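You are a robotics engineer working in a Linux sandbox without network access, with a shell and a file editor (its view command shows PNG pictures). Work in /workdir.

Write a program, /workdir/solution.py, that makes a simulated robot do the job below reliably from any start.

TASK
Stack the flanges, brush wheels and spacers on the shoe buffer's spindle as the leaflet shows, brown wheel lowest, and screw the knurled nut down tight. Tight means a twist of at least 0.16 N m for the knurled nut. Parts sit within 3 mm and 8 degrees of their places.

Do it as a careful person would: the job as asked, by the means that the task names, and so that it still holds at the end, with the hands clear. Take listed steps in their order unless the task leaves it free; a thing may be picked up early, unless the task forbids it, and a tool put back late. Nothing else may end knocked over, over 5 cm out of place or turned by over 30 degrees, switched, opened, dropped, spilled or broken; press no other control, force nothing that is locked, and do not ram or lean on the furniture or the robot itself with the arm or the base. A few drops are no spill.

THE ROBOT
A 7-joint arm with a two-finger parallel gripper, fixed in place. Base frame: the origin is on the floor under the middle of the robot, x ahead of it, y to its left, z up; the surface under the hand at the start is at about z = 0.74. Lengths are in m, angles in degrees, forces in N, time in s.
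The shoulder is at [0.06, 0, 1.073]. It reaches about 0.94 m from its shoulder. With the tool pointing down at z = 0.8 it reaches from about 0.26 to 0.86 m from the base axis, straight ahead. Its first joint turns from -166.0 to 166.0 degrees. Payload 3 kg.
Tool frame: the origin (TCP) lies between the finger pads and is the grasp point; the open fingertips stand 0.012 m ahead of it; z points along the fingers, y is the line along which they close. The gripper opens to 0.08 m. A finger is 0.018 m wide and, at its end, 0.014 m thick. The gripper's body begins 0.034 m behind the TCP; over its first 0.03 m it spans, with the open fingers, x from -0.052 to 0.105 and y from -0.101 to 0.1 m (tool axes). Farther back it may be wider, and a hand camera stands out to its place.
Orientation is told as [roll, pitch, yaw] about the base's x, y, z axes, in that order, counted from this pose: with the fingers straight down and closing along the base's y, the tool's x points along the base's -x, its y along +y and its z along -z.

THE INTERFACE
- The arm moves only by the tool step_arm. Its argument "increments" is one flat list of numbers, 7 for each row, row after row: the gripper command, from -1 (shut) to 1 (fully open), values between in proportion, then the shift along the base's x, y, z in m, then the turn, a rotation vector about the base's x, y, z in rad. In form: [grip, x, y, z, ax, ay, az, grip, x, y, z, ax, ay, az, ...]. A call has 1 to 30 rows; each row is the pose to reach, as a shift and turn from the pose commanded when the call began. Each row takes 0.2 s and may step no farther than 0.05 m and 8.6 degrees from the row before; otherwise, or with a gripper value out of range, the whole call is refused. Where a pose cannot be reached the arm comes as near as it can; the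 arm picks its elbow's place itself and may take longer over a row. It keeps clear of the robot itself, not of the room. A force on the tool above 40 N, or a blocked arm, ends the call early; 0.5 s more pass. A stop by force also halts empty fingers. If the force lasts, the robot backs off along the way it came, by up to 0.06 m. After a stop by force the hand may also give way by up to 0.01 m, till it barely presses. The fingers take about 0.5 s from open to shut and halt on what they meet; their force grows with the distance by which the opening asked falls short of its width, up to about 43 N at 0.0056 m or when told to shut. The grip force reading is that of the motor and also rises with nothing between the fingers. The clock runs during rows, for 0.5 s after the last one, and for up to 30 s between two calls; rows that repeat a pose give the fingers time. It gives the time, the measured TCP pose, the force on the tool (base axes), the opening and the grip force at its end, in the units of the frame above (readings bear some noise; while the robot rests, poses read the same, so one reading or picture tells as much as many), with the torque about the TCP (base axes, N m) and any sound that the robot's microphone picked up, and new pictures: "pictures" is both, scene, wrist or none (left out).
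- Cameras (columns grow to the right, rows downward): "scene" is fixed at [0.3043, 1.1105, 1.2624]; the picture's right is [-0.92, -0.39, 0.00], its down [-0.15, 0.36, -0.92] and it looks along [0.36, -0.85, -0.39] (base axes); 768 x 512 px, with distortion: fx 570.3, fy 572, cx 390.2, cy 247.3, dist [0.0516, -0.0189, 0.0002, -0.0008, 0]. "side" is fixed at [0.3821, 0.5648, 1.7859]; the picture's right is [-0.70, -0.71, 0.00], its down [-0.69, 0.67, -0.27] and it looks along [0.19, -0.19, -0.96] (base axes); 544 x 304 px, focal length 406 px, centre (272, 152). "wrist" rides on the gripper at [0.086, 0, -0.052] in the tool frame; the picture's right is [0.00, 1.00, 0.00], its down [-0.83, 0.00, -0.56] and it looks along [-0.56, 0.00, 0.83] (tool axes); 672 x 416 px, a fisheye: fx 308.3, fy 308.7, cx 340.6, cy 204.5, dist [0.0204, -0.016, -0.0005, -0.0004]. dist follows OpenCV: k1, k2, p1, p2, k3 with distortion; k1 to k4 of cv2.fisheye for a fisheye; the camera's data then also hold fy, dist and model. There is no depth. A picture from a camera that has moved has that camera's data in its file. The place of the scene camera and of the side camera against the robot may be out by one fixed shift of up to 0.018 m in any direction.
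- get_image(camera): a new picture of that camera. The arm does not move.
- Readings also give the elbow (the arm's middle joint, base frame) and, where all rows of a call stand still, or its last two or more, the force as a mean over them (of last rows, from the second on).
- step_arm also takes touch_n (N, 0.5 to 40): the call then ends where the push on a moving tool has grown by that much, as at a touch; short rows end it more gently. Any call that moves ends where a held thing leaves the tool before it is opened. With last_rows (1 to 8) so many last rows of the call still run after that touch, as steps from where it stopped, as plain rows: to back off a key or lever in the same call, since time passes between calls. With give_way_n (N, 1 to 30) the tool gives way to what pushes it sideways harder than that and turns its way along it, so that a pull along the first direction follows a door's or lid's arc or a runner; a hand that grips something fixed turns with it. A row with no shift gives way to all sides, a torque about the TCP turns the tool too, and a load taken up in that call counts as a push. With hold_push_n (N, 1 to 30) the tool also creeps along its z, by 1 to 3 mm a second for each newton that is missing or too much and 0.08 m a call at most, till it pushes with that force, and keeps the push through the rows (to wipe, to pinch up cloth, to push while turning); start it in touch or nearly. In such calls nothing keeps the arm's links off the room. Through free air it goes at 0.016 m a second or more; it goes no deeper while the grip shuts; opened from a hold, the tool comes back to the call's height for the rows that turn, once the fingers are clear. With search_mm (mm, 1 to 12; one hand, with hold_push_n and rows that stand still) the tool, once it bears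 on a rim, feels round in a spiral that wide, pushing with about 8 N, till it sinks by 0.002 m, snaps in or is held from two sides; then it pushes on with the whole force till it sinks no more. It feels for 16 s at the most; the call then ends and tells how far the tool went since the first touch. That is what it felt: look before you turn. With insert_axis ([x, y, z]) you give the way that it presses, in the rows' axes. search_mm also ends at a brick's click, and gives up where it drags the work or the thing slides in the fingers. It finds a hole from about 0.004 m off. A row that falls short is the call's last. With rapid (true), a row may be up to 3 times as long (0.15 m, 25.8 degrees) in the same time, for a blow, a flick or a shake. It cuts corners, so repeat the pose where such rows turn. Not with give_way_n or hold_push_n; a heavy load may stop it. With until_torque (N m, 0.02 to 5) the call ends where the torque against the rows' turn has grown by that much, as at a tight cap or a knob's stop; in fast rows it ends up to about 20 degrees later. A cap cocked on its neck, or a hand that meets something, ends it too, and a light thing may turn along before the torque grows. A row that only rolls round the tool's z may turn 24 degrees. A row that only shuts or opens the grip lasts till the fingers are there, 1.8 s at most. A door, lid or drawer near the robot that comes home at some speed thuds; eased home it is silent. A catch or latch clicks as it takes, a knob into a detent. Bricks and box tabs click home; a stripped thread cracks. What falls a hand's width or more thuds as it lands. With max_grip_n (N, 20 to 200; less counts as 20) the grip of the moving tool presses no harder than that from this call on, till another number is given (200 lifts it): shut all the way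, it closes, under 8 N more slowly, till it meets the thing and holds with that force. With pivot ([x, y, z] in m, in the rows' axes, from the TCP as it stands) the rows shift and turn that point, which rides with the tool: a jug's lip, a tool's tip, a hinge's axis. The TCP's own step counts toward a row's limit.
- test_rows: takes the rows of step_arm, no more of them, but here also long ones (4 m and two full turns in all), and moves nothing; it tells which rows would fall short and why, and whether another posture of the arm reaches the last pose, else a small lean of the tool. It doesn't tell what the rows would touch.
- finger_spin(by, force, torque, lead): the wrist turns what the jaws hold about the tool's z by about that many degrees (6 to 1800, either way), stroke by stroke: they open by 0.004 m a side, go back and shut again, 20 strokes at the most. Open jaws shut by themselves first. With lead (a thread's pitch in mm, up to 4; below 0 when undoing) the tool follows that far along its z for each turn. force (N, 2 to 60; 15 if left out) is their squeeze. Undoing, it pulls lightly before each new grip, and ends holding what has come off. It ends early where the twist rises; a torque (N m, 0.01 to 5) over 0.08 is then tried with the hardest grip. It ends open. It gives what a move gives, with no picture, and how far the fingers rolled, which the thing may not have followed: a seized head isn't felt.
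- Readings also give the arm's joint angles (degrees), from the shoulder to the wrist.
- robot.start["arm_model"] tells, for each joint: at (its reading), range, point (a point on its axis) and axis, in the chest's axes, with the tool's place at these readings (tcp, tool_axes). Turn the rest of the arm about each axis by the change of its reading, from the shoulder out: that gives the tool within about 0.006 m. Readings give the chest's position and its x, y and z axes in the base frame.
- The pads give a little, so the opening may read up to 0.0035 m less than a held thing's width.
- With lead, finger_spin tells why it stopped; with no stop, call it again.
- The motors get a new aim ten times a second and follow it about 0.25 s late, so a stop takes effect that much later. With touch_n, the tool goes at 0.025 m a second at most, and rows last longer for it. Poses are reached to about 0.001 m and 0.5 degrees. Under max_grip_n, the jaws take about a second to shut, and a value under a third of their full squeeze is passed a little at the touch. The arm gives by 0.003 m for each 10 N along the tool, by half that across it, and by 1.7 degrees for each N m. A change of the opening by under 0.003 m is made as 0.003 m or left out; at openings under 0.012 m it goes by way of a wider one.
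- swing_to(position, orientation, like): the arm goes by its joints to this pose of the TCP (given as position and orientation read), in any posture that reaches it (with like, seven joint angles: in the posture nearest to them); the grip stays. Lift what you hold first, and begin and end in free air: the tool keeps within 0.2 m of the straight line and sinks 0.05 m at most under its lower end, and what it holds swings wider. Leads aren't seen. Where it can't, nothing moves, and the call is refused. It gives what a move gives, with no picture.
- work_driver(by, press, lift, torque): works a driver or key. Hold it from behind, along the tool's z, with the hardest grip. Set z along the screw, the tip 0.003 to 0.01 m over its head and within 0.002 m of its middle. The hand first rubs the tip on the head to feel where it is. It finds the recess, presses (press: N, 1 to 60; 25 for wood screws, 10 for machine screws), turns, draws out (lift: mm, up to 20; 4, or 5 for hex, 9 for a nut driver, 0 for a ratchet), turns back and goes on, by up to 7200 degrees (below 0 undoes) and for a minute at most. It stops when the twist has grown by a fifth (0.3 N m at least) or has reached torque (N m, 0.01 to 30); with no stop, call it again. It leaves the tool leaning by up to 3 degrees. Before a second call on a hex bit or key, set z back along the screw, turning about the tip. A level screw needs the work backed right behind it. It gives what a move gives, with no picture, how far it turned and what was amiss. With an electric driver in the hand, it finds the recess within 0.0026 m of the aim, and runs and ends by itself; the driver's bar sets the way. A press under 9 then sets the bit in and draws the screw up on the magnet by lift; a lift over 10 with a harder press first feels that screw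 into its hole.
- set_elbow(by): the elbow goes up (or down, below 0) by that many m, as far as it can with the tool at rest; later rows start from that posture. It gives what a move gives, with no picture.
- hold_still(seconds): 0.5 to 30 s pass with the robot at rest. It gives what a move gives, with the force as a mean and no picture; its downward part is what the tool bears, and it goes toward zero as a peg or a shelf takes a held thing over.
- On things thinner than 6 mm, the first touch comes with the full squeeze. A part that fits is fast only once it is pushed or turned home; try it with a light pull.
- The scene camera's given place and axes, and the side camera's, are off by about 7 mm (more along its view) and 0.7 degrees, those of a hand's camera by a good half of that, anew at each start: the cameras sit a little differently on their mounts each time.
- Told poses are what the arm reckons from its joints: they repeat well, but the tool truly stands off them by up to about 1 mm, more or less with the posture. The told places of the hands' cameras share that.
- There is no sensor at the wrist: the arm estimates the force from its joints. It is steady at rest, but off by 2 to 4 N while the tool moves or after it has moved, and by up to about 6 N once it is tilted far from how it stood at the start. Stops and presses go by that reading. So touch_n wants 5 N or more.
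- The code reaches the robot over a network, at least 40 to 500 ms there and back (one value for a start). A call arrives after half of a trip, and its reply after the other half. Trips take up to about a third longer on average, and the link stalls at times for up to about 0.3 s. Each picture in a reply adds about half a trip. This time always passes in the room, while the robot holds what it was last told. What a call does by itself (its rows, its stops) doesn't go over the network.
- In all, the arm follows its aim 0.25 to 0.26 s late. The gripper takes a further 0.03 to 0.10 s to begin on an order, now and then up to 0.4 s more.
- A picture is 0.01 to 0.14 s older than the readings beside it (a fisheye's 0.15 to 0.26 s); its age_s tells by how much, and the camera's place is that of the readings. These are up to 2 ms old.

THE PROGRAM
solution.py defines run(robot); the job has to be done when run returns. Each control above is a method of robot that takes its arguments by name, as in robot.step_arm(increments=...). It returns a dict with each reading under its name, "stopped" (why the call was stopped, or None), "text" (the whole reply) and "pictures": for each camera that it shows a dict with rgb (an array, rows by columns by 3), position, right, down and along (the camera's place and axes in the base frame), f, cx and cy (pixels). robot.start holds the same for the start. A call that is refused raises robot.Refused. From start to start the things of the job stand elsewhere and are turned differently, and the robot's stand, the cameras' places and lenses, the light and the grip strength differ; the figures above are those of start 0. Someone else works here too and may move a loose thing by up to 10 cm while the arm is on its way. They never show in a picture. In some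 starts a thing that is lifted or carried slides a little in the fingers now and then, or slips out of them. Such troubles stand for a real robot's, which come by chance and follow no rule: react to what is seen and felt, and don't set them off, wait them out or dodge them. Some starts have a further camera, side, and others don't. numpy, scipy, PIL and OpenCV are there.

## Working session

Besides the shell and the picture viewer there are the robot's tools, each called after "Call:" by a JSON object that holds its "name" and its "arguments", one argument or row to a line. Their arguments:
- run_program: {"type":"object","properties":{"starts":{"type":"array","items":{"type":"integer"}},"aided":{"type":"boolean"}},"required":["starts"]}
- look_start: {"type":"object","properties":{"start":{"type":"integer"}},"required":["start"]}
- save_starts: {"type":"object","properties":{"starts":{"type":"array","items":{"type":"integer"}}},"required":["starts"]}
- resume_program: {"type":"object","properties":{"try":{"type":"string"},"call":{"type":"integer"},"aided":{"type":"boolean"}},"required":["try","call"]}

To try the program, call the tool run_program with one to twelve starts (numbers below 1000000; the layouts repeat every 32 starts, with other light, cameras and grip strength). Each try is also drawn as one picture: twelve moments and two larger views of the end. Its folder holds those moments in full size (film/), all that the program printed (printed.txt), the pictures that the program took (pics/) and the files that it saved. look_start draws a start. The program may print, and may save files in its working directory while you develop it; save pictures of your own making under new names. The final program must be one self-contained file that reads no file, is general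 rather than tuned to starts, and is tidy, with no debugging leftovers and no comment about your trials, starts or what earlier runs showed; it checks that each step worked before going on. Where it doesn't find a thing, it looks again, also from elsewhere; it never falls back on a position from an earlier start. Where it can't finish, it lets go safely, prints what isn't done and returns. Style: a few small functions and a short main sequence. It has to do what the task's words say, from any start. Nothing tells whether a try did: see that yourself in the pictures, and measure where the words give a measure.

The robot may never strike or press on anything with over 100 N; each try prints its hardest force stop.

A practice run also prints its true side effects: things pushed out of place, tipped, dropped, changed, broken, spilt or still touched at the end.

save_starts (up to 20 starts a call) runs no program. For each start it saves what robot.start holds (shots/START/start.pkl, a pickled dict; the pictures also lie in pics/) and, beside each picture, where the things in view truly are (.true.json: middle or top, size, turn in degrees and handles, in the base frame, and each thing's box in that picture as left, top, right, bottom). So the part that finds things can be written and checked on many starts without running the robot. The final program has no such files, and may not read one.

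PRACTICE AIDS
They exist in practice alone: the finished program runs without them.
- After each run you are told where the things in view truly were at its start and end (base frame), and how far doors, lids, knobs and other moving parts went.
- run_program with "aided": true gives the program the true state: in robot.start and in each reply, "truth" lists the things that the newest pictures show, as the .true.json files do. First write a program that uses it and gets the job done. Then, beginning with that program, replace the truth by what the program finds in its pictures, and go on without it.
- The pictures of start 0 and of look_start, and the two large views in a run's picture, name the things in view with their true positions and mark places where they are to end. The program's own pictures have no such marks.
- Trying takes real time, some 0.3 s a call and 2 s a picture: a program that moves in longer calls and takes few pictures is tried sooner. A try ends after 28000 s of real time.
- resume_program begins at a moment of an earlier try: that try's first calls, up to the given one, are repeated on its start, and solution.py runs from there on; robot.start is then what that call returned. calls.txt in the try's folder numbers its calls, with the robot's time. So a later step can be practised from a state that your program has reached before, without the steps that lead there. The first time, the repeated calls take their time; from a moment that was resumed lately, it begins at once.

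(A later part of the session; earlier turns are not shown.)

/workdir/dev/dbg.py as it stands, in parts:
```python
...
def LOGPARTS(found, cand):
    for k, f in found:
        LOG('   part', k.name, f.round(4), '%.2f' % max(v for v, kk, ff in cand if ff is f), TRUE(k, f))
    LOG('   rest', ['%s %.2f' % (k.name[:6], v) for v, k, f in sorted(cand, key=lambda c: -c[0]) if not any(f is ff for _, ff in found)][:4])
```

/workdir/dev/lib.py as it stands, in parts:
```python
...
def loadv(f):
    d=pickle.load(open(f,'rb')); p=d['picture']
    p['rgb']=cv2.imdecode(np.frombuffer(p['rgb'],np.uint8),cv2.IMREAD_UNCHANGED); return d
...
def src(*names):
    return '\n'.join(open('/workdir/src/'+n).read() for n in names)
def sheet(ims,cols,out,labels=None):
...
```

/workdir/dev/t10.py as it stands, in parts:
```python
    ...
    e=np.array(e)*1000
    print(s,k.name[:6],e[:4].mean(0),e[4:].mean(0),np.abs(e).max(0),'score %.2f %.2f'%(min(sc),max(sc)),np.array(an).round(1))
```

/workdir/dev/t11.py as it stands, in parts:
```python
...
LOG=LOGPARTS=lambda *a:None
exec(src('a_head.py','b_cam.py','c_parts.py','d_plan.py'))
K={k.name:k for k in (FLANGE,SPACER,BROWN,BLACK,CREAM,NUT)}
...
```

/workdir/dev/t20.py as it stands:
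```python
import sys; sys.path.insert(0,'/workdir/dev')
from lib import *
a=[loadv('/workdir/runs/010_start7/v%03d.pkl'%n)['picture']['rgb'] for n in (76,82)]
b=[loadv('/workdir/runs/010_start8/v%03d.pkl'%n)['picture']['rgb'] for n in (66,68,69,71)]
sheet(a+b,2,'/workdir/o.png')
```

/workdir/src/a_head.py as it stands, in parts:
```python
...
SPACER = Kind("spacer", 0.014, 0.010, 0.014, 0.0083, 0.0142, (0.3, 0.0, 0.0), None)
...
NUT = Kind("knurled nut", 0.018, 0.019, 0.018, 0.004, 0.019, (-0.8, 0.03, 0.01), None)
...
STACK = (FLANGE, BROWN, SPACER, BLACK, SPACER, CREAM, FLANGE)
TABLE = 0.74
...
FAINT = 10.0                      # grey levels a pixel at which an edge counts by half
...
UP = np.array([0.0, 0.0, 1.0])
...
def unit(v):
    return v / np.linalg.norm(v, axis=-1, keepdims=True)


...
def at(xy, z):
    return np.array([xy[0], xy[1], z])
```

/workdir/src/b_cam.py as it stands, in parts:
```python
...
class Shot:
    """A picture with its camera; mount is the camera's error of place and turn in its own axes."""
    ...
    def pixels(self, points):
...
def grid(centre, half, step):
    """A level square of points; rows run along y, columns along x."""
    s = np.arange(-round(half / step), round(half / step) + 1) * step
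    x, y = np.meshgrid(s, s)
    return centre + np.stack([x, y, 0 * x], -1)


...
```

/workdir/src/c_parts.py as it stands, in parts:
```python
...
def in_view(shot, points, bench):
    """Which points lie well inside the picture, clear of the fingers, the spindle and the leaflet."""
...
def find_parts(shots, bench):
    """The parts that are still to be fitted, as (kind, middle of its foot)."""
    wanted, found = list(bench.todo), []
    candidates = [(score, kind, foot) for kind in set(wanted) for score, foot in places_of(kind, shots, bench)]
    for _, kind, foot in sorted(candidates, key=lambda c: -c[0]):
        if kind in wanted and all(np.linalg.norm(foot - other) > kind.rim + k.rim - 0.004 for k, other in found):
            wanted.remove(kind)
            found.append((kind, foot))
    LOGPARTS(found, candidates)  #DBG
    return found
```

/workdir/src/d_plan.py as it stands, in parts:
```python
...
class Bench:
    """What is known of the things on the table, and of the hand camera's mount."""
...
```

```bash
cd /workdir && cat > dev/fall.py <<'E'
BODY = {NUT.name: 0.013}
def edge_field(shot, blur):
    rgb = cv2.GaussianBlur(shot.rgb, (0, 0), blur) @ (4 * np.eye(3, dtype=np.float32) - 1)
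    dx, dy = (cv2.Sobel(rgb, -1, i, 1 - i) / 8 for i in (1, 0))
    strength = (dx * dx + dy * dy).sum(-1) + (FAINT / max(1, blur)) ** 2
    return np.stack([(dx * dx - dy * dy).sum(-1), 2 * (dx * dy).sum(-1)], -1) / strength[..., None]

def outline(kind):
    body = BODY.get(kind.name, kind.height)
    a = np.radians(np.arange(15, 360, 30))
    spoke, along = np.c_[np.cos(a), np.sin(a), 0 * a], np.c_[-np.sin(a), np.cos(a), 0 * a]
    top = UP * body / 2
    sides = np.array([[i * kind.radius, 0, j * body / 4] for i in (-1, 1) for j in (-1, 1)])
    points = np.vstack([kind.rim * spoke + top, kind.bore * spoke + top, kind.radius * spoke - top * np.sign(spoke[:, 1:2]), sides])
    return points, np.vstack([along * kind.rim, along * kind.bore, along * kind.radius, np.tile(UP * body, (4, 1))]) * 0.02

def pose_scores(shots, fields, seen, kind, middles, axes):
    points, steps = outline(kind)
    total = 0
    for shot, field, ok in zip(shots, fields, seen):
        view = unit(shot.place - middles)
        up = axes * np.sign((axes * view).sum(-1, keepdims=True))
        side = unit(np.cross(view, up))
        frame = np.stack([side, np.cross(up, side), up], -2)
        origin = shot.pixels(middles)
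        flat = np.stack([shot.pixels(middles + 0.001 * frame[:, i]) - origin for i in range(3)], 1) / 0.001
        uv = (origin[:, None] + points @ flat).astype(np.float32)
        way = (steps @ flat) @ [1, 1j]
        edges = cv2.remap(field, uv, None, cv2.INTER_LINEAR) @ [1, 1j]
        total = total - ok * (edges * way.conj() ** 2 / (np.abs(way) + 1e-9)).real.sum(-1) / np.abs(way).sum(-1)
    return total / (np.sum(seen, 0) + 0.4)

def fit_pose(shots, bench, kind, spots):
    body = BODY.get(kind.name, kind.height)
    seen = np.array([in_view(shot, spots, bench) for shot in shots])
    fields = [edge_field(shot, 1.2) for shot in shots]
    ways = [(0, 0, z) for z in (0, 0.006, 0.012, 0.019, 0.036)] + [(l, h, 0) for l in (15, 30, 45, 65, 90) for h in range(0, 360, 20)]
    tried = []
    for lean, heading, z in ways:
        axis = Rotation.from_euler("yz", [lean, heading], degrees=True).apply(UP)
        middles = spots * [1, 1, 0] + UP * (TABLE + z + kind.radius * np.hypot(*axis[:2]) + body / 2 * axis[2])
        s = pose_scores(shots, fields, seen, kind, middles, axis)
        tried.append((s.max(), middles[s.argmax()], axis))
    fields = [edge_field(shot, 0.6) for shot in shots]
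    rng = np.random.default_rng(0); out = []
    for c, middle, axis in sorted(tried, key=lambda t: -t[0])[:6]:
        seen = np.array([in_view(shot, middle, bench) for shot in shots])
        for spread in np.geomspace(0.002, 0.0002, 12):
            middles, axes = middle + rng.normal(0, spread, (300, 3)), unit(axis + rng.normal(0, spread * 70, (300, 3)))
            s = pose_scores(shots, fields, seen, kind, middles, axes)
            score, middle, axis = s.max(), middles[s.argmax()], axes[s.argmax()]
        out.append((score, middle, axis * np.sign(axis[2]), c))
    return sorted(out, key=lambda t: -t[0])

def busy_spots(shots, bench, kind, found):
    points = grid(at(bench.plate, TABLE + 0.012), 0.54, 0.003)
    total = count = 0
    for shot in shots:
        busy = np.linalg.norm(edge_field(shot, 1.2), axis=-1)
        busy = cv2.GaussianBlur(cv2.remap(busy, shot.pixels(points).astype(np.float32), None, cv2.INTER_LINEAR), (0, 0), kind.radius / 0.005)
        seen = in_view(shot, points, bench)
        total, count = total + seen * busy, count + seen
    busy = total / (count + 1)
    for k, foot in found:
        busy[np.linalg.norm(points[..., :2] - foot[:2], axis=-1) < k.radius + 0.008] = 0
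    return points, busy
E
cat > dev/t21.py <<'E'
import sys,time; sys.path.insert(0,'/workdir/dev')
from lib import *
exec(src('a_head.py','b_cam.py','c_parts.py','d_plan.py').replace('LOGPARTS(','0 and (')); exec(open('/workdir/dev/fall.py').read())
K={k.name:k for k in STACK+(NUT,)}
ims=[]
for run,n,kind in (('010_start7',75,NUT),('010_start7',83,NUT),('010_start8',65,SPACER),('010_start8',72,SPACER)):
    vs=[loadv('/workdir/runs/%s/v%03d.pkl'%(run,i)) for i in range(n,n+7)]
    b=vs[-1]['bench']; bench=Bench(b['mount'],b['plate']); bench.leaflet=b['leaflet']; bench.seat=b['seat']
    shots=[Shot(v['picture'],bench.mount) for v in vs]
    tr={tuple(t['centre']):t for v in vs for t in v['truth']}.values()
    found=[(K[t['name']],np.array(t['centre'])) for t in tr if t['name'] in K and t['tilt']==0 and t['centre'][2]<0.76]
    points,busy=busy_spots(shots,bench,kind,found)
    ims.append(busy*500)
    for t in tr:
        if t['name']==kind.name and t['tilt']: 
            print(t['centre'],t['tilt'],t['yaw']); i=np.linalg.norm(points[...,:2]-t['centre'][:2],axis=-1).argmin(); print('busy',busy.ravel()[i],(busy>busy.ravel()[i]).sum())
    t0=time.time()
    spots=points.reshape(-1,3)[np.argsort(-busy.ravel())[:3000]]
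    for s,m,a,c in fit_pose(shots,bench,kind,spots): print('  %.2f %.2f'%(s,c),m.round(4),np.degrees([np.arccos(a[2]),np.arctan2(a[1],a[0])]).round())
    print(time.time()-t0)
    for k,f in found:
        spots=grid(f,0.006,0.003).reshape(-1,3)
        s,m,a,c=fit_pose(shots,bench,k,spots)[0]; print('  stand',k.name,'%.2f %.2f'%(s,c),((m-f)*1000).round(1),np.degrees([np.arccos(a[2])]).round())
sheet(ims,4,'/workdir/o.png')
E
python3 dev/t21.py
```

```text
[0.65, 0.336, 0.757] 90 58.0
busy 0.45627546310424805 115
  0.53 0.52 [0.3314 0.2144 0.7546] [  45. -135.]
  0.53 0.46 [0.3617 0.187  0.7572] [  42. -135.]
  0.51 0.52 [0.7492 0.5839 0.7605] [53. 40.]
  0.48 0.45 [0.6551 0.3329 0.755 ] [ 57. 150.]
  0.44 0.46 [0.6537 0.3339 0.7558] [ 41. 166.]
  0.44 0.46 [0.6539 0.334  0.7558] [ 41. 167.]
4.06208610534668
[0.65, 0.336, 0.757] 90 58.0
busy 0.4982672135035197 40
  0.59 0.52 [0.6528 0.3342 0.757 ] [ 85. -33.]
  0.57 0.56 [0.7672 0.5707 0.7533] [48. 42.]
  0.56 0.53 [0.6503 0.3354 0.7598] [ 82. 156.]
  0.56 0.52 [0.6502 0.3353 0.7598] [ 83. 156.]
  0.56 0.52 [0.6503 0.3353 0.7596] [ 83. 156.]
  0.54 0.52 [0.654  0.3334 0.7561] [ 55. 141.]
4.483569383621216
[0.461, 0.498, 0.75] 26 172.0
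busy 0.6125896771748861 0
  0.69 0.63 [0.6754 0.6222 0.7517] [50. 44.]
  0.60 0.58 [0.1745 0.2961 0.7513] [  44. -137.]
  0.00 0.57 [0.4597 0.5025 0.7485] [ 29. 178.]
  0.00 0.57 [0.462  0.4972 0.7441] [  40. -176.]
  0.00 0.56 [0.458  0.5014 0.7533] [ 19. 162.]
  0.00 0.56 [0.4602 0.5037 0.7463] [ 32. 159.]
3.8047800064086914
  stand cream wool wheel 0.64 0.62 [-0.7 -1.3  1.6] [7.]
  stand brass flange 0.89 0.89 [-0.7  0.2  0.7] [3.]
  stand knurled nut 0.73 0.67 [-0.6 -0.6  3.3] [4.]
[0.461, 0.498, 0.75] 26 172.0
busy 0.6310625076293945 2
  0.67 0.62 [0.6761 0.6213 0.7524] [47. 44.]
  0.00 0.61 [0.4607 0.4973 0.7474] [  21. -111.]
  0.00 0.61 [0.4597 0.5025 0.7485] [  31. -170.]
  0.00 0.60 [0.462  0.4972 0.7441] [  40. -168.]
  0.00 0.60 [0.458  0.5014 0.7533] [  19. -176.]
  0.00 0.60 [0.4602 0.5037 0.7463] [ 32. 159.]
3.857271671295166
  stand cream wool wheel 0.65 0.63 [-0.3 -0.6  0.4] [5.]
  stand brass flange 0.89 0.81 [-0.7  0.7  0.7] [3.]
  stand knurled nut 0.73 0.69 [-0.8 -0.2  2.7] [2.]
```

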